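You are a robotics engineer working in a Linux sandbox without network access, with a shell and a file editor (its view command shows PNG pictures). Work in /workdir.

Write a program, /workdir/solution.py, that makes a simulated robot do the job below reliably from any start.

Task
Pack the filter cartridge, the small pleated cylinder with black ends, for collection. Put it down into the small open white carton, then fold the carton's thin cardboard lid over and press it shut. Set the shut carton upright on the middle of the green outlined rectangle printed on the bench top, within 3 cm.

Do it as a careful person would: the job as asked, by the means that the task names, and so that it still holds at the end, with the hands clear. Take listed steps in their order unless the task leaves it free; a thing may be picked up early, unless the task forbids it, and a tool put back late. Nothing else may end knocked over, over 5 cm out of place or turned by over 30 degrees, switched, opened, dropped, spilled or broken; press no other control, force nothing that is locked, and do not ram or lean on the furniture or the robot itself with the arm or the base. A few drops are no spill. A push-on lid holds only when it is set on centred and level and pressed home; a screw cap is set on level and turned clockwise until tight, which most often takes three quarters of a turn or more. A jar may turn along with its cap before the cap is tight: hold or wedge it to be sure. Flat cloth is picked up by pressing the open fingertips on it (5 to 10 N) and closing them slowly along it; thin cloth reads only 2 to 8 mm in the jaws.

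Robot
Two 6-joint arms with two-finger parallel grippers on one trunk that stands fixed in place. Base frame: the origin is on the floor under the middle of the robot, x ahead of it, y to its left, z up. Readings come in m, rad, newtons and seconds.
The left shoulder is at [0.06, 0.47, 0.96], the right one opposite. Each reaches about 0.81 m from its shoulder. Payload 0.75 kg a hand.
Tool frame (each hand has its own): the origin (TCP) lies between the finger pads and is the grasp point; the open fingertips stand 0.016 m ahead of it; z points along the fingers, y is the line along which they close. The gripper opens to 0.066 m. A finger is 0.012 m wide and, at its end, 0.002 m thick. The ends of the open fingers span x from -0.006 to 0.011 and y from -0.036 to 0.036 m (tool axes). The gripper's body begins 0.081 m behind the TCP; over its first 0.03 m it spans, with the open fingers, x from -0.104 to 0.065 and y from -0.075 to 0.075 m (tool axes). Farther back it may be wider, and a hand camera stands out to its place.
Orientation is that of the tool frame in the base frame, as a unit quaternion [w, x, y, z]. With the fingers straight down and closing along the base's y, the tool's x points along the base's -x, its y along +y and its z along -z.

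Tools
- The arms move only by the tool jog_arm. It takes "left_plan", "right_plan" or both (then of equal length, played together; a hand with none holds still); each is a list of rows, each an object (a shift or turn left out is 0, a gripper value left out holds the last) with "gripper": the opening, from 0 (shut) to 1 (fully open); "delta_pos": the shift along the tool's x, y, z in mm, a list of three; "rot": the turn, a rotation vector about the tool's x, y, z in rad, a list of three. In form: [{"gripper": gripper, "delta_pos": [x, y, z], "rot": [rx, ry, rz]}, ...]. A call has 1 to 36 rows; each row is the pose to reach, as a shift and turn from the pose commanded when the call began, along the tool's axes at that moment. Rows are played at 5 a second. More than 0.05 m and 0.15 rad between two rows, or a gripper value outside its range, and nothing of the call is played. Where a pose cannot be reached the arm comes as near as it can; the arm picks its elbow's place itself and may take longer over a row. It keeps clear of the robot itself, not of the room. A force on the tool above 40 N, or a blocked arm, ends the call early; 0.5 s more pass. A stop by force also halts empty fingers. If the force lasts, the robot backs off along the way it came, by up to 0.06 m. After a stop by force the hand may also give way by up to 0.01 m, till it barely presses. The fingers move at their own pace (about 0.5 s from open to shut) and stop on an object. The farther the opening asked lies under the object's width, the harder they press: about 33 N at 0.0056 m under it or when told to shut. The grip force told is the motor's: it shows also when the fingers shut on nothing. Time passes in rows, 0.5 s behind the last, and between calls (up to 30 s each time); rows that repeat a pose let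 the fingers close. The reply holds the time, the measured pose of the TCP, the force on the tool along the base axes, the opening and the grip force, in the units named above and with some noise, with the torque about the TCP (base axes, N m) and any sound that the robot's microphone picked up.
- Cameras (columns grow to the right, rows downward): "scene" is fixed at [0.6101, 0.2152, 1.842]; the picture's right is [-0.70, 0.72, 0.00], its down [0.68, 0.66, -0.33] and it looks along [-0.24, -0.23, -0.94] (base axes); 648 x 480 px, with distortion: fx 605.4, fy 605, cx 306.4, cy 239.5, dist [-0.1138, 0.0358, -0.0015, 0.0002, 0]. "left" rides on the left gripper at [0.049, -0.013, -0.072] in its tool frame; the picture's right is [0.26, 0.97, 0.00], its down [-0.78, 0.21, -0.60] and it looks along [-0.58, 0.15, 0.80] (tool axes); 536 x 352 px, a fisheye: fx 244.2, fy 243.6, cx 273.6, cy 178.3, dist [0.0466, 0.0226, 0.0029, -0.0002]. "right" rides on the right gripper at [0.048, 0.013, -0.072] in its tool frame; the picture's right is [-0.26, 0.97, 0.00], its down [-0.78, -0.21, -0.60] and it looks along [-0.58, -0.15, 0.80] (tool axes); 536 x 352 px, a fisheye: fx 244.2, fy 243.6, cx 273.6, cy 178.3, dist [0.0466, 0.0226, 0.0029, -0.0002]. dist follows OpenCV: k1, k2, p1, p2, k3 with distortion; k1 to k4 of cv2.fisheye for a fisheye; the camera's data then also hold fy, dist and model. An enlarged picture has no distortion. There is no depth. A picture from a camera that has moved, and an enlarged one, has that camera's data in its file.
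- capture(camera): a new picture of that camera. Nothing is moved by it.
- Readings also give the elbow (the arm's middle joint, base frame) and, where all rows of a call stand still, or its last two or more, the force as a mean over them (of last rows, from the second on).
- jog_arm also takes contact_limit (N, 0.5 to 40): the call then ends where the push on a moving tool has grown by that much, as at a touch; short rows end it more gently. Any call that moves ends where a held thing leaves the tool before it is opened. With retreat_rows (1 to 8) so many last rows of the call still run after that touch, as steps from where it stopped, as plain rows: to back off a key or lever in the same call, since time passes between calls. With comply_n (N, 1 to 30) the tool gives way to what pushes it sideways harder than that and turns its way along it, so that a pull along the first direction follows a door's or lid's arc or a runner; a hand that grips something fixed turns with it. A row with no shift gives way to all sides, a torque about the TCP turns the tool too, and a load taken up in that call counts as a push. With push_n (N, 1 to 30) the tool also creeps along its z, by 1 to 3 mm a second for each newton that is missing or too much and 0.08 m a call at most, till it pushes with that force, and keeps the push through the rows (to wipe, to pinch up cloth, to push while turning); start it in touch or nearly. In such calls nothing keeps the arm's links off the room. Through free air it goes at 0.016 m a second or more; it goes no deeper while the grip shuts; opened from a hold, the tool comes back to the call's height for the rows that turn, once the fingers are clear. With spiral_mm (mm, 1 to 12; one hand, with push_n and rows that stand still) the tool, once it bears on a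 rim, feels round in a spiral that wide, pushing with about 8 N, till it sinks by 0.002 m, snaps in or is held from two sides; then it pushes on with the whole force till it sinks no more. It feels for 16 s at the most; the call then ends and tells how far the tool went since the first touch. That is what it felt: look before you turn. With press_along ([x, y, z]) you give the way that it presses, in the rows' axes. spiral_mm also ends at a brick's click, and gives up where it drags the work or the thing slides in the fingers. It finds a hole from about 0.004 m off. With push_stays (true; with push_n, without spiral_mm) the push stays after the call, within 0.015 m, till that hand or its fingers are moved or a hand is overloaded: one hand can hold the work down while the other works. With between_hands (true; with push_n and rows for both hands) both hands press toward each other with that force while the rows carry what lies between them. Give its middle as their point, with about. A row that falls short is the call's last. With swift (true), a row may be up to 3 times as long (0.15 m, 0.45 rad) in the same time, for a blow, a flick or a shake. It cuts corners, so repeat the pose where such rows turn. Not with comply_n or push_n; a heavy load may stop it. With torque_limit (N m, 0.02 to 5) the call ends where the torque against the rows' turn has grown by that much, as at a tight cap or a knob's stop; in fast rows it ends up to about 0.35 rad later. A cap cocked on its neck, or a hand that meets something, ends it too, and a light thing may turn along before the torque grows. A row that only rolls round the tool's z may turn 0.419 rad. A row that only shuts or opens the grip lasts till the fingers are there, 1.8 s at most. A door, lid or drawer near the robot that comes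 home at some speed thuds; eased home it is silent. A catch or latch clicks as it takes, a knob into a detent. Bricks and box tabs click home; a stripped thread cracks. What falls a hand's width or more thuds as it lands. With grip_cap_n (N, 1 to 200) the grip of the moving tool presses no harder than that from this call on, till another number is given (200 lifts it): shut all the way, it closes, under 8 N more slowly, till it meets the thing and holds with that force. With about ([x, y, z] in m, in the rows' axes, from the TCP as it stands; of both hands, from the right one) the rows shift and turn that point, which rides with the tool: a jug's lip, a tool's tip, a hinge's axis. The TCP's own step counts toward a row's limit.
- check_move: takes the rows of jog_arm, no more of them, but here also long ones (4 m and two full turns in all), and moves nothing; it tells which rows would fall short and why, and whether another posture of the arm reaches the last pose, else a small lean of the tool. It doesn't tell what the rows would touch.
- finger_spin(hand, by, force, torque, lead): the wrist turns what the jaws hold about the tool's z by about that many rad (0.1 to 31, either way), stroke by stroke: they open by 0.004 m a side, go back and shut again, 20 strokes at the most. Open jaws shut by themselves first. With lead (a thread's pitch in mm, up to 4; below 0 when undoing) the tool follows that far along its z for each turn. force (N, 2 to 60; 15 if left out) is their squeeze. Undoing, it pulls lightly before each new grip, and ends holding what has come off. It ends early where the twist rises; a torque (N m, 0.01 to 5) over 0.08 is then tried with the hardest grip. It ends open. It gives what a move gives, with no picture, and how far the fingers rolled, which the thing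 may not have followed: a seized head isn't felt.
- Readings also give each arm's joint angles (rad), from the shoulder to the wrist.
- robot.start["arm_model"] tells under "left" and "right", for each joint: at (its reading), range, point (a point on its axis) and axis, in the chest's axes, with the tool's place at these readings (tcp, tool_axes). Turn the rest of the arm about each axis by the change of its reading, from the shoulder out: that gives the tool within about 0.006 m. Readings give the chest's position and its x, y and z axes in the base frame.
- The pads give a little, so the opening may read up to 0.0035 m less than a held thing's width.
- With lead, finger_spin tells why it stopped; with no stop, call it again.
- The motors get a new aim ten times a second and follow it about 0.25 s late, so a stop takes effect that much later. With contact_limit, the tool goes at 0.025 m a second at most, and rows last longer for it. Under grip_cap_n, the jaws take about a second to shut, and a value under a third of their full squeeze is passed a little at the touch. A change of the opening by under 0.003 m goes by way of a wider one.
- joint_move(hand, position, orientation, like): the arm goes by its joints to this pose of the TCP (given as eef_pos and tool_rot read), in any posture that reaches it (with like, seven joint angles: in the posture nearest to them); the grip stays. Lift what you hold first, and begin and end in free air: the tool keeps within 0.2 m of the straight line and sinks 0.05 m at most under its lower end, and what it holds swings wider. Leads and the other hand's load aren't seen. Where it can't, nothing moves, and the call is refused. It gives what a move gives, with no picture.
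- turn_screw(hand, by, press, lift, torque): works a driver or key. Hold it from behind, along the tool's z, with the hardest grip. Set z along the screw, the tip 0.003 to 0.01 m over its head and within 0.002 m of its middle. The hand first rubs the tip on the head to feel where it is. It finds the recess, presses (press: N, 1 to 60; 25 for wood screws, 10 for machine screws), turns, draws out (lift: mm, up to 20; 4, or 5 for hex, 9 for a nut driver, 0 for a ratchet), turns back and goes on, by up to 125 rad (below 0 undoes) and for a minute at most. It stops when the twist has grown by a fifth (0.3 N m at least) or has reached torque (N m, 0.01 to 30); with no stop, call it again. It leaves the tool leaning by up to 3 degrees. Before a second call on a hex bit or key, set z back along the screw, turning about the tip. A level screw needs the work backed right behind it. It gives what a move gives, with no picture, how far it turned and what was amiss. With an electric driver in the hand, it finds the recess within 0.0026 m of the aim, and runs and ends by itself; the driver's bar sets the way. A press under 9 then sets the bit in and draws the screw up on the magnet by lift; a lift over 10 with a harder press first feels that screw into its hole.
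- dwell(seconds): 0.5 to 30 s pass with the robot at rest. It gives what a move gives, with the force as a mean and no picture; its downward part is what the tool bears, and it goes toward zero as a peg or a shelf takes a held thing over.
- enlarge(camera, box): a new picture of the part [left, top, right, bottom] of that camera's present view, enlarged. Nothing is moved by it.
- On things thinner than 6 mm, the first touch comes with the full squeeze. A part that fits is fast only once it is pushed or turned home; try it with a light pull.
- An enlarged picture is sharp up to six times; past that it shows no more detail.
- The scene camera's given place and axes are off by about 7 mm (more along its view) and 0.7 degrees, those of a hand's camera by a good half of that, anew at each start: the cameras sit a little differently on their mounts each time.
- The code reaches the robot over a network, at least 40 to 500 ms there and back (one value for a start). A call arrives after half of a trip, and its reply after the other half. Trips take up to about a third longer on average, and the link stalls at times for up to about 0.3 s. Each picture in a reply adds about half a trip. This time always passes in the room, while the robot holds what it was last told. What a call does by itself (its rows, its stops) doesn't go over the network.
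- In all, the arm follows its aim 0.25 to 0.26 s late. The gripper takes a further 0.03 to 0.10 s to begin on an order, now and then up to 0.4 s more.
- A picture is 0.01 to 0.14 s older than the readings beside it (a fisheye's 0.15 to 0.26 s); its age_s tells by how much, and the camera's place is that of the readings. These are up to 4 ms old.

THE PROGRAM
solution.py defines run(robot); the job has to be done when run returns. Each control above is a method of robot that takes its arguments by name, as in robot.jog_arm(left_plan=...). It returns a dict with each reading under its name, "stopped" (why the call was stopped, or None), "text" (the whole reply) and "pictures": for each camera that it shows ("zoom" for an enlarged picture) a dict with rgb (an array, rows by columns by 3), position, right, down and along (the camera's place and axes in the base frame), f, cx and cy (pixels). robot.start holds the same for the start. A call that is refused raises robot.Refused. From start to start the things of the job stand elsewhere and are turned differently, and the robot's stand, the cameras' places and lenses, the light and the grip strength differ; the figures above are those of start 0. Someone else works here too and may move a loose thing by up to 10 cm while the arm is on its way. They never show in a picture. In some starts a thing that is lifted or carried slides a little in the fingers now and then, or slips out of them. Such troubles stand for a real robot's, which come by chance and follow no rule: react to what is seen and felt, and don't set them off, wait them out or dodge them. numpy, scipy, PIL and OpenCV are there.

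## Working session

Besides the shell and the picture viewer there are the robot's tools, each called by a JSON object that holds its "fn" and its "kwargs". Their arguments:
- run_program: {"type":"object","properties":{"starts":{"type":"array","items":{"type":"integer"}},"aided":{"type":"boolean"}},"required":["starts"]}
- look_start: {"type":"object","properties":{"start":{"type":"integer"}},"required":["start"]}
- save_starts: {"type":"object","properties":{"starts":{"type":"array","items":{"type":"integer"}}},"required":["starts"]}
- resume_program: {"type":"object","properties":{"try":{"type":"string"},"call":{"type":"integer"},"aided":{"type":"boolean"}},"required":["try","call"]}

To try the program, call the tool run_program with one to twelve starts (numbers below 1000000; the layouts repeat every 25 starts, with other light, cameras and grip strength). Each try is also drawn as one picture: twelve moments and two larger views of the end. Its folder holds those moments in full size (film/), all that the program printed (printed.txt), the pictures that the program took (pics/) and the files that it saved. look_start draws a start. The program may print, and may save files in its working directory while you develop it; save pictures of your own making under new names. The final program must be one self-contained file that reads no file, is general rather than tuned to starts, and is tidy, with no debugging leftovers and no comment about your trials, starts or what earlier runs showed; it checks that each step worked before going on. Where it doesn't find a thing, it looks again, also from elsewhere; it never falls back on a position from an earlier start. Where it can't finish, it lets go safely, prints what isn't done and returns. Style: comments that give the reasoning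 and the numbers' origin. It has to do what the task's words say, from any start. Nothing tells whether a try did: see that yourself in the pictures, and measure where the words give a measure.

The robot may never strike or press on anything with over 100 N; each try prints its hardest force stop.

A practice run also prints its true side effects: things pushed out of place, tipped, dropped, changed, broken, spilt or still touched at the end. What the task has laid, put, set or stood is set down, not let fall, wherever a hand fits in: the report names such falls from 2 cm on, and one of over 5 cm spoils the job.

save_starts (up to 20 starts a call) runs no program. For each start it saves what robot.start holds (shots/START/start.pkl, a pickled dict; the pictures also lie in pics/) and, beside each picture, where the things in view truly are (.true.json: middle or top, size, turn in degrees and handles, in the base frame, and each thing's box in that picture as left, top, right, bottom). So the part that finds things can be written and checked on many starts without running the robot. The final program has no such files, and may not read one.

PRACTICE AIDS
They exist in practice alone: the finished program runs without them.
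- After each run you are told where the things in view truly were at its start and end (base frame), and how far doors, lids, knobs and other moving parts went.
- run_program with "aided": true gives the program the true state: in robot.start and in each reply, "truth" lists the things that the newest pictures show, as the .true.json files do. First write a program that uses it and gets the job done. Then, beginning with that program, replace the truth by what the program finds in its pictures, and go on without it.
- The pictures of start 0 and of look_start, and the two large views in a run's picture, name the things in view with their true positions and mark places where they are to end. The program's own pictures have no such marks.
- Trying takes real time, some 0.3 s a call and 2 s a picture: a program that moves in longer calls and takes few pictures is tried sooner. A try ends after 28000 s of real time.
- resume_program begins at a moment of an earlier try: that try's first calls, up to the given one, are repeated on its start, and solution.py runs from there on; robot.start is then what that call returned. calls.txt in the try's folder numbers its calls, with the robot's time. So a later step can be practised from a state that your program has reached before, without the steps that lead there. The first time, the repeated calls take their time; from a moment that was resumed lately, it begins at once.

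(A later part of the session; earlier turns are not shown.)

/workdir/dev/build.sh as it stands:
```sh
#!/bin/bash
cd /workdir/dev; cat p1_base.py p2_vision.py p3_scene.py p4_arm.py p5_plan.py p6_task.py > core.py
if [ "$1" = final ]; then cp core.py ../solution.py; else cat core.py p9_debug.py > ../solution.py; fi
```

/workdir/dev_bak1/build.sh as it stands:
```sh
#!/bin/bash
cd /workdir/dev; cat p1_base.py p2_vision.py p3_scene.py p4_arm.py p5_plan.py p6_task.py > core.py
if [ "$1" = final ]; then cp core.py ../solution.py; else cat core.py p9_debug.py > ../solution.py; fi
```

{"fn": "run_program", "kwargs": {"starts": [364848,3073,7173,11023,13073,16148,18198,30248]}}

```text
start 364848: the program ran to its end; ended at 327 s after 219 calls; force stops 0; side effects: none; picture: runs/035_start364848/film.png
truly, at the start (base frame, m): filter cartridge middle [0.325, 0.148, 0.955], turned -62.0 degrees; small white carton top [0.296, 0.075, 0.934], turned -5.0 degrees; small white carton lid middle [0.3, 0.125, 1.016], turned to 130.0 degrees (shut 0.0, open 150.0); small white carton middle [0.296, 0.075, 0.96], turned -5.0 degrees; green pick-up mark top [0.365, -0.165, 0.93], turned -90.0 degrees; ash grey dummy cheese middle [0.515, 0.265, 0.947], turned -90.0 degrees; round dummy cheese middle [0.555, 0.135, 0.954], turned -90.0 degrees; pass tray middle [0.545, 0.09, 0.955], turned -90.0 degrees; flat orange dummy cheese middle [0.645, 0.25, 0.944], turned -90.0 degrees; wire rack middle [0.58, 0.47, 0.936], turned -89.0 degrees; undersized dummy cheese middle [0.545, -0.11, 0.947], turned -90.0 degrees
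truly, at the end (base frame, m): small white carton top [0.379, -0.165, 0.934], turned 178.0 degrees; small white carton lid middle [0.379, -0.163, 0.992], turned to -0.0 degrees (shut 0.0, open 150.0); small white carton middle [0.379, -0.165, 0.96], turned 178.0 degrees; green pick-up mark top [0.365, -0.165, 0.93], turned -90.0 degrees; wire rack middle [0.58, 0.47, 0.936], turned -89.0 degrees; ash grey dummy cheese middle [0.515, 0.265, 0.947], turned -90.0 degrees
truly, parts that move: small white carton lid turns from 0 (shut) to 150 (open) degrees: 130 at the start, -0 to 130.1 on the way, -0 at the end; top right drawer slides from 0 (shut) to 380 (open) mm: 0 at the start, 0 to 0 on the way, 0 at the end; gauge power key slides from 0 (shut) to 2 (open) mm: -0 at the start, -0 to -0 on the way, -0 at the end; second right drawer slides from 0 (shut) to 380 (open) mm: 0 at the start, 0 to 0 on the way, 0 at the end
Moving the carton with the left hand.
Putting the cartridge in with the left hand.
Moving the carton with the left hand.
Folding the lid over.
Moving the carton with the left hand.
Moving the carton with the right hand.
Done: the shut carton stands 4 mm from the rectangle's middle.

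start 3073: the program ran to its end; ended at 188 s after 135 calls; force stops 0; side effects: none; picture: runs/035_start3073/film.png
truly, at the start (base frame, m): filter cartridge middle [0.325, 0.148, 0.955], turned -62.0 degrees; small white carton top [0.296, 0.075, 0.934], turned -5.0 degrees; small white carton lid middle [0.3, 0.125, 1.016], turned to 130.0 degrees (shut 0.0, open 150.0); small white carton middle [0.296, 0.075, 0.96], turned -5.0 degrees; green pick-up mark top [0.365, -0.165, 0.93], turned -90.0 degrees; ash grey dummy cheese middle [0.515, 0.265, 0.947], turned -90.0 degrees; round dummy cheese middle [0.555, 0.135, 0.954], turned -90.0 degrees; pass tray middle [0.545, 0.09, 0.955], turned -90.0 degrees; flat orange dummy cheese middle [0.645, 0.25, 0.944], turned -90.0 degrees; top right drawer middle [0.429, 0.005, 0.798], slid to 0.0 (shut 0.0, open 0.38); undersized dummy cheese middle [0.545, -0.11, 0.947], turned -90.0 degrees; wire rack middle [0.58, 0.47, 0.936], turned -89.0 degrees
truly, at the end (base frame, m): small white carton top [0.365, -0.169, 0.934], turned 88.0 degrees; small white carton lid middle [0.367, -0.169, 0.992], turned to -0.0 degrees (shut 0.0, open 150.0); small white carton middle [0.365, -0.169, 0.96], turned 88.0 degrees; green pick-up mark top [0.365, -0.165, 0.93], turned -90.0 degrees; round dummy cheese middle [0.53, 0.54, 0.963], turned -90.0 degrees; wire rack middle [0.58, 0.47, 0.936], turned -89.0 degrees; tall white dummy cheese middle [0.505, 0.69, 0.959], turned -90.0 degrees; ash grey dummy cheese middle [0.515, 0.265, 0.947], turned -90.0 degrees; round dummy cheese middle [0.63, 0.535, 0.962], turned -60.0 degrees
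truly, parts that move: small white carton lid turns from 0 (shut) to 150 (open) degrees: 130 at the start, -0 to 130.1 on the way, -0 at the end; top right drawer slides from 0 (shut) to 380 (open) mm: 0 at the start, 0 to 0 on the way, 0 at the end; second right drawer slides from 0 (shut) to 380 (open) mm: 0 at the start, 0 to 0 on the way, 0 at the end
Moving the carton with the left hand.
Moving the carton with the left hand.
Looking again: the left hand does not find the carton where it was.
Putting the cartridge in with the left hand.
Folding the lid over.
Setting the carton on the rectangle.
Done: the shut carton stands 5 mm from the rectangle's middle.

start 7173: the program ran to its end; ended at 178 s after 120 calls; force stops 0; side effects: none; picture: runs/035_start7173/film.png
truly, at the start (base frame, m): filter cartridge middle [0.325, 0.148, 0.955], turned -62.0 degrees; small white carton top [0.296, 0.075, 0.934], turned -5.0 degrees; small white carton lid middle [0.3, 0.125, 1.016], turned to 130.0 degrees (shut 0.0, open 150.0); small white carton middle [0.296, 0.075, 0.96], turned -5.0 degrees; green pick-up mark top [0.365, -0.165, 0.93], turned -90.0 degrees; ash grey dummy cheese middle [0.515, 0.265, 0.947], turned -90.0 degrees; round dummy cheese middle [0.555, 0.135, 0.954], turned -90.0 degrees; pass tray middle [0.545, 0.09, 0.955], turned -90.0 degrees; undersized dummy cheese middle [0.545, -0.11, 0.947], turned -90.0 degrees; reject tray middle [0.545, -0.15, 0.955], turned -90.0 degrees; top right drawer middle [0.429, 0.005, 0.798], slid to 0.0 (shut 0.0, open 0.38); flat orange dummy cheese middle [0.645, 0.25, 0.944], turned -90.0 degrees; wire rack middle [0.58, 0.47, 0.936], turned -89.0 degrees
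truly, at the end (base frame, m): small white carton top [0.358, -0.168, 0.934], turned 75.0 degrees; small white carton lid middle [0.36, -0.168, 0.992], turned to -0.0 degrees (shut 0.0, open 150.0); small white carton middle [0.358, -0.168, 0.96], turned 75.0 degrees; green pick-up mark top [0.365, -0.165, 0.93], turned -90.0 degrees; wire rack middle [0.58, 0.47, 0.936], turned -89.0 degrees; ash grey dummy cheese middle [0.515, 0.265, 0.947], turned -90.0 degrees; round dummy cheese middle [0.63, 0.535, 0.962], turned -60.0 degrees
truly, parts that move: small white carton lid turns from 0 (shut) to 150 (open) degrees: 130 at the start, -0 to 130.1 on the way, -0 at the end; top right drawer slides from 0 (shut) to 380 (open) mm: 0 at the start, 0 to 0 on the way, 0 at the end; second right drawer slides from 0 (shut) to 380 (open) mm: 0 at the start, 0 to 0 on the way, 0 at the end
Moving the carton with the left hand.
Putting the cartridge in with the left hand.
Folding the lid over.
Setting the carton on the rectangle.
Done: the shut carton stands 3 mm from the rectangle's middle.

start 11023: the program ran to its end; ended at 345 s after 230 calls; force stops 0; side effects: none; picture: runs/035_start11023/film.png
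truly, at the start (base frame, m): filter cartridge middle [0.325, 0.148, 0.955], turned -62.0 degrees; small white carton top [0.296, 0.075, 0.934], turned -5.0 degrees; small white carton lid middle [0.3, 0.125, 1.016], turned to 130.0 degrees (shut 0.0, open 150.0); small white carton middle [0.296, 0.075, 0.96], turned -5.0 degrees; green pick-up mark top [0.365, -0.165, 0.93], turned -90.0 degrees; ash grey dummy cheese middle [0.515, 0.265, 0.947], turned -90.0 degrees; round dummy cheese middle [0.555, 0.135, 0.954], turned -90.0 degrees; pass tray middle [0.545, 0.09, 0.955], turned -90.0 degrees; flat orange dummy cheese middle [0.645, 0.25, 0.944], turned -90.0 degrees; wire rack middle [0.58, 0.47, 0.936], turned -89.0 degrees; round dummy cheese middle [0.53, 0.54, 0.963], turned -90.0 degrees
truly, at the end (base frame, m): small white carton top [0.369, -0.168, 0.934], turned 74.0 degrees; small white carton lid middle [0.371, -0.168, 0.992], turned to -0.0 degrees (shut 0.0, open 150.0); small white carton middle [0.369, -0.168, 0.96], turned 74.0 degrees; green pick-up mark top [0.365, -0.165, 0.93], turned -90.0 degrees; round dummy cheese middle [0.53, 0.54, 0.963], turned -90.0 degrees; wire rack middle [0.58, 0.47, 0.936], turned -89.0 degrees; ash grey dummy cheese middle [0.515, 0.265, 0.947], turned -90.0 degrees; round dummy cheese middle [0.63, 0.535, 0.962], turned -60.0 degrees
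truly, parts that move: small white carton lid turns from 0 (shut) to 150 (open) degrees: 130 at the start, -0 to 130.5 on the way, -0 at the end; top right drawer slides from 0 (shut) to 380 (open) mm: 0 at the start, 0 to 0 on the way, 0 at the end; second right drawer slides from 0 (shut) to 380 (open) mm: 0 at the start, 0 to 0 on the way, 0 at the end
Moving the carton with the left hand.
Looking again: the left hand does not find the carton where it was.
Moving the carton with the right hand.
Moving the carton with the right hand.
Moving the cartridge with the left hand.
Moving the carton with the left hand.
Putting the cartridge in with the left hand.
Folding the lid over.
Setting the carton on the rectangle.
Done: the shut carton stands 5 mm from the rectangle's middle.

start 13073: the program ran to its end; ended at 350 s after 179 calls; force stops 0; side effects: none; picture: runs/035_start13073/film.png
truly, at the start (base frame, m): filter cartridge middle [0.325, 0.148, 0.955], turned -62.0 degrees; small white carton top [0.296, 0.075, 0.934], turned -5.0 degrees; small white carton lid middle [0.3, 0.125, 1.016], turned to 130.0 degrees (shut 0.0, open 150.0); small white carton middle [0.296, 0.075, 0.96], turned -5.0 degrees; green pick-up mark top [0.365, -0.165, 0.93], turned -90.0 degrees; ash grey dummy cheese middle [0.515, 0.265, 0.947], turned -90.0 degrees; round dummy cheese middle [0.555, 0.135, 0.954], turned -90.0 degrees; pass tray middle [0.545, 0.09, 0.955], turned -90.0 degrees; flat orange dummy cheese middle [0.645, 0.25, 0.944], turned -90.0 degrees; top right drawer middle [0.429, 0.005, 0.798], slid to 0.0 (shut 0.0, open 0.38); wire rack middle [0.58, 0.47, 0.936], turned -89.0 degrees; undersized dummy cheese middle [0.545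, -0.11, 0.947], turned -90.0 degrees
truly, at the end (base frame, m): small white carton top [0.364, -0.162, 0.934], turned 74.0 degrees; small white carton lid middle [0.365, -0.162, 0.992], turned to -0.0 degrees (shut 0.0, open 150.0); small white carton middle [0.364, -0.162, 0.96], turned 74.0 degrees; green pick-up mark top [0.365, -0.165, 0.93], turned -90.0 degrees; round dummy cheese middle [0.53, 0.54, 0.963], turned -90.0 degrees; wire rack middle [0.58, 0.47, 0.936], turned -89.0 degrees; ash grey dummy cheese middle [0.515, 0.265, 0.947], turned -90.0 degrees; round dummy cheese middle [0.63, 0.535, 0.962], turned -60.0 degrees
truly, parts that move: small white carton lid turns from 0 (shut) to 150 (open) degrees: 130 at the start, -0 to 130.1 on the way, -0 at the end; top right drawer slides from 0 (shut) to 380 (open) mm: 0 at the start, 0 to 0 on the way, 0 at the end; second right drawer slides from 0 (shut) to 380 (open) mm: 0 at the start, 0 to 0 on the way, 0 at the end
Moving the carton with the left hand.
Moving the carton with the right hand.
Looking again: the right hand does not find the carton where it was.
Moving the carton with the left hand.
Moving the cartridge with the left hand.
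Putting the cartridge in with the left hand.
Folding the lid over.
Setting the carton on the rectangle.
Done: the shut carton stands 3 mm from the rectangle's middle.

start 16148: the program ran to its end; ended at 213 s after 155 calls; force stops 0; side effects: none; picture: runs/035_start16148/film.png
truly, at the start (base frame, m): filter cartridge middle [0.325, 0.148, 0.955], turned -62.0 degrees; small white carton top [0.296, 0.075, 0.934], turned -5.0 degrees; small white carton lid middle [0.3, 0.125, 1.016], turned to 130.0 degrees (shut 0.0, open 150.0); small white carton middle [0.296, 0.075, 0.96], turned -5.0 degrees; green pick-up mark top [0.365, -0.165, 0.93], turned -90.0 degrees; undersized dummy cheese middle [0.545, -0.11, 0.947], turned -90.0 degrees; ash grey dummy cheese middle [0.515, 0.265, 0.947], turned -90.0 degrees; reject tray middle [0.545, -0.15, 0.955], turned -90.0 degrees; round dummy cheese middle [0.555, 0.135, 0.954], turned -90.0 degrees; pass tray middle [0.545, 0.09, 0.955], turned -90.0 degrees; top right drawer middle [0.429, 0.005, 0.798], slid to 0.0 (shut 0.0, open 0.38); flat orange dummy cheese middle [0.645, 0.25, 0.944], turned -90.0 degrees
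truly, at the end (base frame, m): small white carton top [0.371, -0.166, 0.934], turned 73.0 degrees; small white carton lid middle [0.373, -0.167, 0.992], turned to -0.0 degrees (shut 0.0, open 150.0); small white carton middle [0.371, -0.166, 0.96], turned 73.0 degrees; green pick-up mark top [0.365, -0.165, 0.93], turned -90.0 degrees; round dummy cheese middle [0.53, 0.54, 0.963], turned -90.0 degrees; wire rack middle [0.58, 0.47, 0.936], turned -89.0 degrees; tall white dummy cheese middle [0.505, 0.69, 0.959], turned -90.0 degrees; ash grey dummy cheese middle [0.515, 0.265, 0.947], turned -90.0 degrees; round dummy cheese middle [0.63, 0.535, 0.962], turned -60.0 degrees
truly, parts that move: small white carton lid turns from 0 (shut) to 150 (open) degrees: 130 at the start, -0 to 130.1 on the way, -0 at the end; top right drawer slides from 0 (shut) to 380 (open) mm: 0 at the start, 0 to 0 on the way, 0 at the end; second right drawer slides from 0 (shut) to 380 (open) mm: 0 at the start, 0 to 0 on the way, 0 at the end
Moving the carton with the left hand.
Moving the carton with the left hand.
Putting the cartridge in with the left hand.
Folding the lid over.
Setting the carton on the rectangle.
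Done: the shut carton stands 4 mm from the rectangle's middle.

start 18198: the program ran to its end; ended at 210 s after 150 calls; force stops 0; side effects: none; picture: runs/035_start18198/film.png
truly, at the start (base frame, m): filter cartridge middle [0.325, 0.148, 0.955], turned -62.0 degrees; small white carton top [0.296, 0.075, 0.934], turned -5.0 degrees; small white carton lid middle [0.3, 0.125, 1.016], turned to 130.0 degrees (shut 0.0, open 150.0); small white carton middle [0.296, 0.075, 0.96], turned -5.0 degrees; green pick-up mark top [0.365, -0.165, 0.93], turned -90.0 degrees; ash grey dummy cheese middle [0.515, 0.265, 0.947], turned -90.0 degrees; round dummy cheese middle [0.555, 0.135, 0.954], turned -90.0 degrees; pass tray middle [0.545, 0.09, 0.955], turned -90.0 degrees; flat orange dummy cheese middle [0.645, 0.25, 0.944], turned -90.0 degrees; top right drawer middle [0.429, 0.005, 0.798], slid to 0.0 (shut 0.0, open 0.38); undersized dummy cheese middle [0.545, -0.11, 0.947], turned -90.0 degrees; wire rack middle [0.58, 0.47, 0.936], turned -89.0 degrees
truly, at the end (base frame, m): small white carton top [0.365, -0.168, 0.934], turned 75.0 degrees; small white carton lid middle [0.366, -0.168, 0.992], turned to -0.0 degrees (shut 0.0, open 150.0); small white carton middle [0.365, -0.168, 0.96], turned 75.0 degrees; green pick-up mark top [0.365, -0.165, 0.93], turned -90.0 degrees; wire rack middle [0.58, 0.47, 0.936], turned -89.0 degrees; ash grey dummy cheese middle [0.515, 0.265, 0.947], turned -90.0 degrees; round dummy cheese middle [0.63, 0.535, 0.962], turned -60.0 degrees
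truly, parts that move: small white carton lid turns from 0 (shut) to 150 (open) degrees: 130 at the start, -0 to 130.1 on the way, -0 at the end; top right drawer slides from 0 (shut) to 380 (open) mm: 0 at the start, 0 to 0 on the way, 0 at the end; second right drawer slides from 0 (shut) to 380 (open) mm: 0 at the start, 0 to 0 on the way, 0 at the end
Moving the carton with the left hand.
Looking again: the left hand does not find the carton where it was.
Moving the carton with the left hand.
Putting the cartridge in with the left hand.
Folding the lid over.
Setting the carton on the rectangle.
Done: the shut carton stands 5 mm from the rectangle's middle.

start 30248: the program ran to its end; ended at 270 s after 192 calls; force stops 0; side effects: none; picture: runs/035_start30248/film.png
truly, at the start (base frame, m): filter cartridge middle [0.325, 0.148, 0.955], turned -62.0 degrees; small white carton top [0.296, 0.075, 0.934], turned -5.0 degrees; small white carton lid middle [0.3, 0.125, 1.016], turned to 130.0 degrees (shut 0.0, open 150.0); small white carton middle [0.296, 0.075, 0.96], turned -5.0 degrees; green pick-up mark top [0.365, -0.165, 0.93], turned -90.0 degrees; undersized dummy cheese middle [0.545, -0.11, 0.947], turned -90.0 degrees; ash grey dummy cheese middle [0.515, 0.265, 0.947], turned -90.0 degrees; reject tray middle [0.545, -0.15, 0.955], turned -90.0 degrees; round dummy cheese middle [0.555, 0.135, 0.954], turned -90.0 degrees; pass tray middle [0.545, 0.09, 0.955], turned -90.0 degrees; top right drawer middle [0.429, 0.005, 0.798], slid to 0.0 (shut 0.0, open 0.38)
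truly, at the end (base frame, m): small white carton top [0.365, -0.169, 0.934], turned 74.0 degrees; small white carton lid middle [0.367, -0.17, 0.992], turned to -0.0 degrees (shut 0.0, open 150.0); small white carton middle [0.365, -0.169, 0.96], turned 74.0 degrees; green pick-up mark top [0.365, -0.165, 0.93], turned -90.0 degrees; wire rack middle [0.58, 0.47, 0.936], turned -89.0 degrees; ash grey dummy cheese middle [0.515, 0.265, 0.947], turned -90.0 degrees; round dummy cheese middle [0.63, 0.535, 0.962], turned -60.0 degrees
truly, parts that move: small white carton lid turns from 0 (shut) to 150 (open) degrees: 130 at the start, -0 to 140.5 on the way, -0 at the end; top right drawer slides from 0 (shut) to 380 (open) mm: 0 at the start, 0 to 0 on the way, 0 at the end; second right drawer slides from 0 (shut) to 380 (open) mm: 0 at the start, 0 to 0 on the way, 0 at the end
Moving the carton with the left hand.
Looking again: the left hand does not find the carton where it was.
Moving the carton with the right hand.
Moving the carton with the right hand.
Moving the cartridge with the left hand.
Putting the cartridge in with the left hand.
Folding the lid over.
Setting the carton on the rectangle.
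Done: the shut carton stands 6 mm from the rectangle's middle.
```

```bash
cd /workdir/dev; export OMP_NUM_THREADS=1 OPENBLAS_NUM_THREADS=1; cat lg.sh; ./lg.sh 035_start364848 full | grep -E "BEARINGS|SURVEY|>>|plan |aim " | cut -c1-190; echo ======; ./lg.sh 035_start30248 full | grep -E "BEARINGS|SURVEY|>>|plan " | cut -c1-170
```

```text
#!/bin/bash
# short log view: lg.sh run [full]
f=../runs/$1/log.txt
if [ "$2" = full ]; then cut -c1-210 $f; else grep -v -E ' (go|settle|grip|lens) ' $f | sed -e 's/array//g' -e "s/'//g" -e 's/  */ /g' | cut -c1-200; fi
  8.2 aim 0 right rectangle True 0.86 d [  1.4 -18.   -2.5] shift [3.5 8.5 2.3] twist [ 3.4  1.9 -2.9]
 13.7 BEARINGS [ 370.8 -168.7  930. ] corr [-3.5 -8.5 -5.5]
 13.7 SURVEY carton [292.4  69.7] -5 130 cart [318.4 143.5] True packed False shut False mark [ 370.8 -168.7] 
 13.7 plan cartridge 3 24 0.0s None
 13.7 plan carton 76 4 0.5s ('left', 'w2', 'tilt 0', 'cost 0.2', 'to', array([360.,  40.]), '-255', 'n', 14, 'h 16')
 13.7 >> Moving the carton with the left hand.
 36.0 aim 3 left carton True 0.72 d [-4.6 -6.9  3.8] shift [-0.8 -3.6 -2.1] twist [ 4.2 -1.6  3.3]
 44.2 aim 4 left carton True 0.72 d [-1.1 -2.7  1.1] shift [-0.1 -2.7 -3. ] twist [ 4.8 -1.9  2.2]
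 65.5 SURVEY carton [356.7  41.4] 105 130 cart [318.  143.6] True packed False shut False mark [ 370.8 -168.7] 
 65.5 plan cartridge 133 24 1.5s ('left', 'w36', 'tilt -15', 'cost 0.3', 'to', array([356.7,  41.4]), '45', 'n', 16, 'h 16')
 65.5 plan carton 34 1 1.3s None
 65.5 >> Putting the cartridge in with the left hand.
 77.6 aim 7 left cartridge True 0.81 d [-3.4 -7.1 -0.1] shift [0.6 1.8 0.3] twist [ 2.1 -1.1 -0. ]
 81.6 aim 8 left cartridge True 0.70 d [1.5 2.1 1.6] shift [-0.7 -1.4 -1.4] twist [ 3.1 -0.9 -0.1]
 96.8 aim 10 left carton True 0.69 d [ 1.1 -0.6  0.4] shift [-3.2 -1.1 -1.8] twist [ 3.2 -1.5  3.7]
101.8 aim 12 left carton True 0.66 d [-0.3 -0.   0.4] shift [-3.3 -1.1 -2.2] twist [ 3.2 -1.7  3.7]
133.1 aim 20 left carton True 0.56 d [ -3.7 -15.    3.3] shift [-4.5 -2.7 -0.8] twist [ 3.7 -1.2  3.6]
140.2 SURVEY carton [356.8  41.3] 105 130 cart [360.1  41.2] True packed True shut False mark [ 370.8 -168.7] 
140.2 plan carton 28 20 0.1s ('left', 'w2', 'tilt 0', 'cost 0.2', 'to', array([360., 180.]), '45', 'n', 13, 'h 16')
140.2 >> Moving the carton with the left hand.
145.6 aim 22 left carton True 0.59 d [-0.4 -6.1  0.3] shift [-2.9 -1.4  1.6] twist [2.1 0.  3.7]
153.2 aim 23 left carton True 0.63 d [ 1.6 -2.2  5.2] shift [-4.  -0.6 -2.8] twist [ 3.1 -0.1  2.8]
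156.2 aim 24 left carton True 0.67 d [-0.5 -0.4  0.8] shift [-3.8 -2.1 -2.7] twist [ 4.3 -0.3  3. ]
189.0 aim 33 left carton True 0.57 d [  1.9 -16.9   2.4] shift [-2.3  5.1  1.9] twist [2.5 0.6 1.9]
195.7 SURVEY carton [355.2 183.6] 44 130 cart [358.3 181. ] True packed True shut False mark [ 370.8 -168.7] 
195.7 >> Folding the lid over.
201.1 aim 35 right carton True 0.67 d [19.6  0.7  1.7] shift [-12.3  -4.6   0.8] twist [ 3.2  4.3 -2.6]
209.5 aim 36 right carton True 0.73 d [-5.9  5.6  2.4] shift [ -6.1 -10.5  -1.6] twist [ 3.8  5.  -2.9]
214.0 aim 37 right carton True 0.74 d [-0.  -0.1  0.2] shift [ -6.2 -10.   -1.6] twist [ 3.6  5.  -3.1]
223.7 aim 38 left carton True 0.59 d [20.6 -1.3 18.7] shift [-12.7  -4.4  -7. ] twist [ 2.9  3.  -0.5]
246.1 plan carton 1 24 0.0s None
256.3 SURVEY carton [353.4 183.8] 44 0 cart [353.4 183.8] True packed True shut True mark [ 370.8 -168.7] 
256.3 plan carton 16 24 0.1s None
256.3 plan carton 16 781 0.2s ('left', 'w60', 'tilt 30', 'cost 0.3', 'to', array([360.,   0.]), '-180', 'n', 18, 'h 16')
256.3 >> Moving the carton with the left hand.
264.2 aim 41 left carton True 0.63 d [ 14.4 -10.4   7.7] shift [-12.6   1.5  -5.1] twist [3.7 1.1 1.1]
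270.9 aim 42 left carton True 0.72 d [0.2 0.6 0. ] shift [-12.9   0.   -5.1] twist [4.3 1.  0.6]
291.9 SURVEY carton [369.9  -3.8] -177 0 cart [369.9  -3.8] True packed True shut True mark [ 370.8 -168.7] 
291.9 plan carton 12 24 0.0s ('right', 'w60', 'tilt -45', 'cost 0.0', 'to', array([ 370.8, -168.7]), '-180', 'n', 13, 'h 16')
291.9 >> Moving the carton with the right hand.
299.3 aim 44 right carton True 0.63 d [21.4  3.3  9.2] shift [-14.1  -8.1  -4.3] twist [ 3.6  3.1 -2.3]
307.4 aim 45 right carton True 0.75 d [-3.2  1.   1.3] shift [-10.6  -9.9  -5.6] twist [ 4.1  3.3 -2.3]
326.2 SURVEY carton [ 366.7 -170.2] 179 0 cart [ 366.7 -170.2] True packed True shut True mark [ 370.8 -168.7] 
326.2 >> Done: the shut carton stands 4 mm from the rectangle's middle.
======
 14.1 BEARINGS [ 371.9 -168.6  930. ] corr [31.7 -4.7 12.8]
 14.1 SURVEY carton [309.3  73.3] -5 130 cart [334.8 147.4] True packed False shut False mark [ 371.9 -168.6] 
 14.1 plan cartridge 3 24 0.0s None
 14.1 plan carton 69 3 0.0s ('left', 'w2', 'tilt 0', 'cost 0.3', 'to', array([360.,  40.]), '-255', 'n', 14, 'h 16')
 14.1 >> Moving the carton with the left hand.
 39.7 >> Looking again: the left hand does not find the carton where it was.
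 65.2 SURVEY carton [357.7  52.6] 7 140 cart [337.7 146.7] True packed False shut False mark [ 371.9 -168.6] 
 65.2 plan cartridge 6 24 0.0s None
 65.2 plan carton 55 1 0.0s ('right', 'w2', 'tilt -30', 'cost 0.3', 'to', array([360.,   0.]), '45', 'n', 8, 'h 16')
 65.2 >> Moving the carton with the right hand.
 96.5 SURVEY carton [365.9  -0.5] 45 140 cart [334.9 147.4] True packed False shut False mark [ 371.9 -168.6] 
 96.5 plan cartridge 98 24 1.6s None
 96.5 plan carton 39 1 0.0s ('right', 'w2', 'tilt 30', 'cost 0.2', 'to', array([360.,  20.]), '75', 'n', 7, 'h 16')
 96.5 >> Moving the carton with the right hand.
129.2 SURVEY carton [361.8  22.7] 74 135 cart [335.1 147.4] True packed False shut False mark [ 371.9 -168.6] 
129.2 plan cartridge 92 24 1.8s None
129.2 plan cartridge 92 1776 0.7s ('left', 'w36', 'tilt 0', 'cost 0.0', 'to', array([360., 200.]), '15', 'n', 8, 'h 16')
129.2 >> Moving the cartridge with the left hand.
159.4 SURVEY carton [361.7  22.7] 74 135 cart [360.7 200.2] True packed False shut False mark [ 371.9 -168.6] 
159.4 plan cartridge 157 24 1.0s ('left', 'w36', 'tilt -15', 'cost 0.1', 'to', array([361.7,  22.7]), '-16', 'n', 18, 'h 16')
159.4 >> Putting the cartridge in with the left hand.
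209.8 SURVEY carton [362.1  21.8] 74 135 cart [358.8  20.7] True packed True shut False mark [ 371.9 -168.6] 
209.8 >> Folding the lid over.
255.5 plan carton 1 24 0.0s ('right', 'w60', 'tilt 58', 'cost 0.6', 'to', array([ 371.9, -168.6]), '75', 'n', 14, 'h 16')
255.5 >> Setting the carton on the rectangle.
269.7 SURVEY carton [ 375.6 -173.1] 74 0 cart [ 375.6 -173.1] True packed True shut True mark [ 371.9 -168.6] 
269.7 >> Done: the shut carton stands 6 mm from the rectangle's middle.
```

```bash
cd /workdir/dev; export OMP_NUM_THREADS=1 OPENBLAS_NUM_THREADS=1; ./lg.sh 035_start30248 full | awk '$1>14.0 && $1<66' | cut -c1-170 | head -30; python - <<'E'
import glob,os,cv2,numpy as np
rows=[]
for r in ('035_start30248','030_start210','031_start216'):
    pics=sorted(glob.glob(f'../runs/{r}/pics/*.png'),key=lambda p:int(os.path.basename(p).split('_')[0]))
    n=[os.path.basename(p)[:-4] for p in pics]; sc=[i for i,x in enumerate(n) if x.endswith('scene')]
    hand=[i for i in range(sc[2],sc[3]) if n[i].endswith(('left','right'))][-2:]
    t=[]
    for i in [sc[2]+1,*hand,sc[3]+1]:
        im=cv2.resize(cv2.imread(pics[i]),(380,260),interpolation=cv2.INTER_AREA); cv2.putText(im,r[9:]+' '+n[i],(3,16),0,0.55,(0,0,255),2); t.append(im)
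    while len(t)<4: t.append(np.zeros_like(t[0]))
    rows.append(np.hstack(t))
cv2.imwrite('lidcheck.png',np.vstack(rows))
E
```

```text
 14.1 BEARINGS [ 371.9 -168.6  930. ] corr [31.7 -4.7 12.8]
 14.1 fit_lid 1 130 0.63
 14.1 fit_cart 2 bench True 0.61 1.00
 14.1 SURVEY carton [309.3  73.3] -5 130 cart [334.8 147.4] True packed False shut False mark [ 371.9 -168.6] 
 14.1 plan cartridge 3 24 0.0s None
 14.1 plan carton 69 3 0.0s ('left', 'w2', 'tilt 0', 'cost 0.3', 'to', array([360.,  40.]), '-255', 'n', 14, 'h 16')
 14.1 >> Moving the carton with the left hand.
 32.1 lens left 0.65 [-0.9  1.1 -2.2]
 32.1 aim 3 left carton True 0.72 d [-22.1  -9.3   4.5] shift [15.9  0.6 -1.3] twist [ 4.  -1.6  3.3]
 35.6 grip left at [ 358.5   95.2 1097.3] err [ 1.4  0.4 -2.4] F [ -9  13 -12] op 23.9 
 37.4 go left at [ 354.2   76.4 1018. ] err [ 0.5 -1.1 -4. ] F [ 15 -19   6] op 23.9 
 38.6 settle left at [ 354.1   76.5 1018.3] err [ 0.4 -1.  -3.7] F [ 12 -16   3] op 23.9 
 39.7 aim 4 left carton False 0.22 d [ 18.5 -18.6   2.1] shift [15.9  0.6 -1.3] twist [ 4.  -1.6  3.3]
 39.7 >> Looking again: the left hand does not find the carton where it was.
 45.5 grip left at [ 297.2  470.1 1161.9] err [-2.8  0.1  1.9] F [-1  0 -3] op 66.0 
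 45.5 fit_lid 5 140 0.63
 45.5 fit_lid 6 140 0.62
 45.5 fit_cart 7 bench True 0.38 0.62
 45.5 fit_cart 8 bench True 0.38 0.62
 45.5 fit_cart 9 bench True 0.18 0.97
 45.5 fit_cart 10 bench True 0.37 0.62
 45.5 fit_cart 11 bench True 0.00 0.00
 45.5 fit_cart 12 inside False 0.19 0.00
 59.0 aim 13 left carton True 0.59 d [-25.4 -16.9   3.5] shift [17.2  1.5 -1. ] twist [ 3.5 -1.3  3.3]
 60.9 fit_cart 14 bench True 0.60 1.00
 65.2 SURVEY carton [357.7  52.6] 7 140 cart [337.7 146.7] True packed False shut False mark [ 371.9 -168.6] 
 65.2 plan cartridge 6 24 0.0s None
 65.2 plan carton 55 1 0.0s ('right', 'w2', 'tilt -30', 'cost 0.3', 'to', array([360.,   0.]), '45', 'n', 8, 'h 16')
 65.2 >> Moving the carton with the right hand.
```

View /workdir/dev/lidcheck.png

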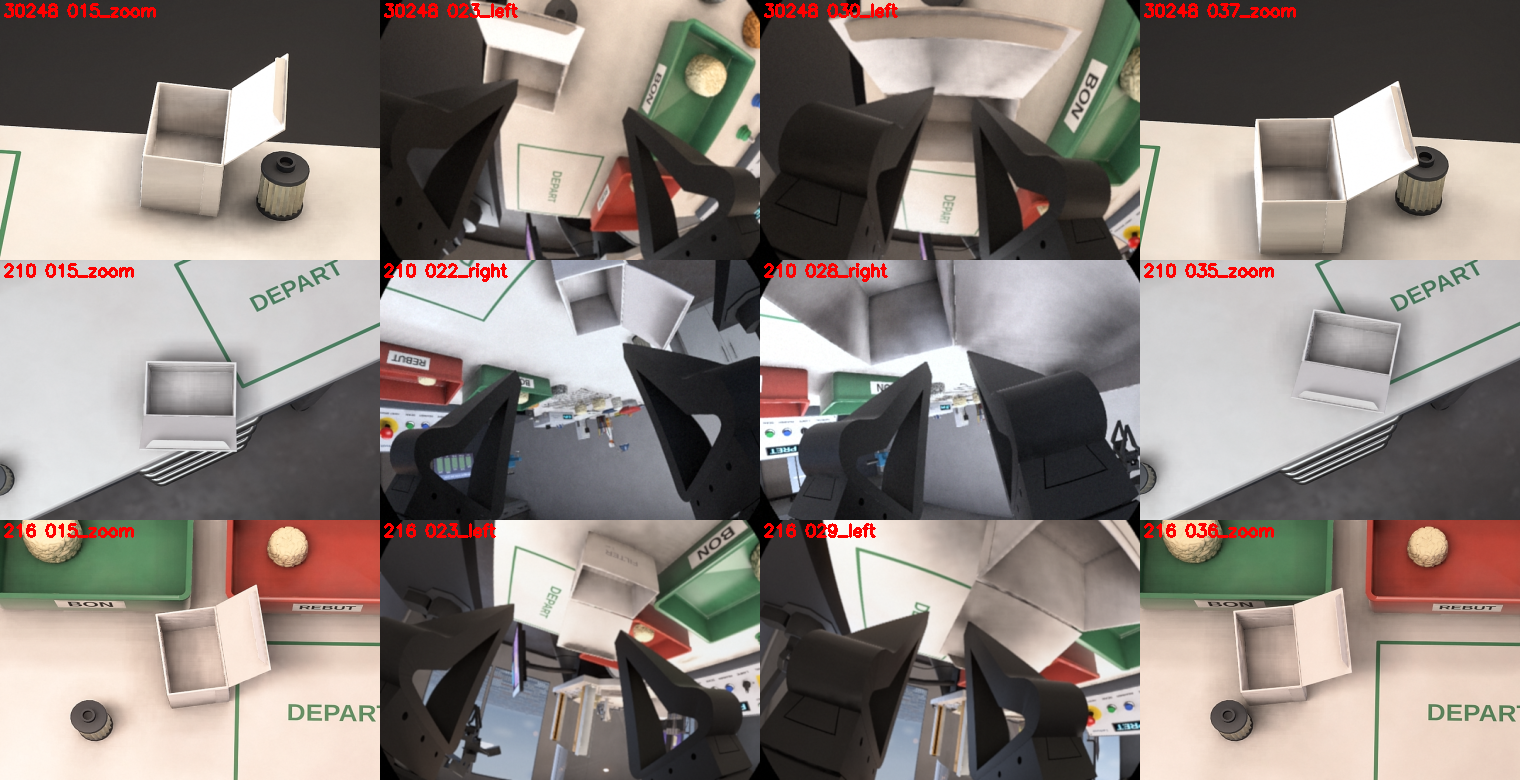

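```bash
cd /workdir/dev; export OMP_NUM_THREADS=1 OPENBLAS_NUM_THREADS=1; ./build.sh final; wc -l ../solution.py; awk 'length>120' ../solution.py | head; python -m py_compile ../solution.py && echo compiles; grep -n -i -E "debug|truth|harness|trial|start[0-9]|open\(|pickle|imwrite|\.save|aided|earlier run|TODO" ../solution.py; diff solution_final_a.py ../solution.py
```

```text
1810 ../solution.py
compiles
852a853,858
>         def covered_by(shapes):
>             mask = np.zeros(picture.level.shape, np.float32)
>             for corners in shapes:
>                 cv2.fillConvexPoly(mask, cv2.convexHull(picture.project(corners).astype(np.int32)), 1)
>             return cv2.dilate(picture.sample(mask, pixels), np.ones((13, 13))) > 0
> 
860,863c866
<         known = np.zeros(picture.level.shape, np.float32)
<         for corners in (mark_corners(mark), *(thing.points for thing in things)):
<             cv2.fillConvexPoly(known, cv2.convexHull(picture.project(corners).astype(np.int32)), 1)
<         known = cv2.dilate(picture.sample(known, pixels), np.ones((13, 13))) > 0
---
>         printed, hidden = covered_by([mark_corners(mark)]), covered_by(thing.points for thing in things)
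865c868
<         taken = (np.where(known, tint > 0.5, taken) & (self.to_edge > 0)).astype(np.uint8)
---
>         taken = (np.where(printed | hidden, tint > 0.5, taken) & (self.to_edge > 0)).astype(np.uint8)
867a871,874
>         # Seen aslant, a thing also hides bench behind it.  A spot is free if bare bench shows
>         # through the point 0.03 above it, which is about the height of the lowest solid things.
>         behind = grid + (grid - picture.eye) * 0.03 / (picture.eye[2] - BENCH_Z - 0.03)
>         taken &= self.at(taken | hidden, behind)
1566c1573,1574
<         spots = self.bench.spots(0.078)
---
>         # Its corners lie 0.054 from its middle; the rest is for aiming and may be cut down at need.
>         spots = self.bench.spots(0.064 if self.bold else 0.078)
```

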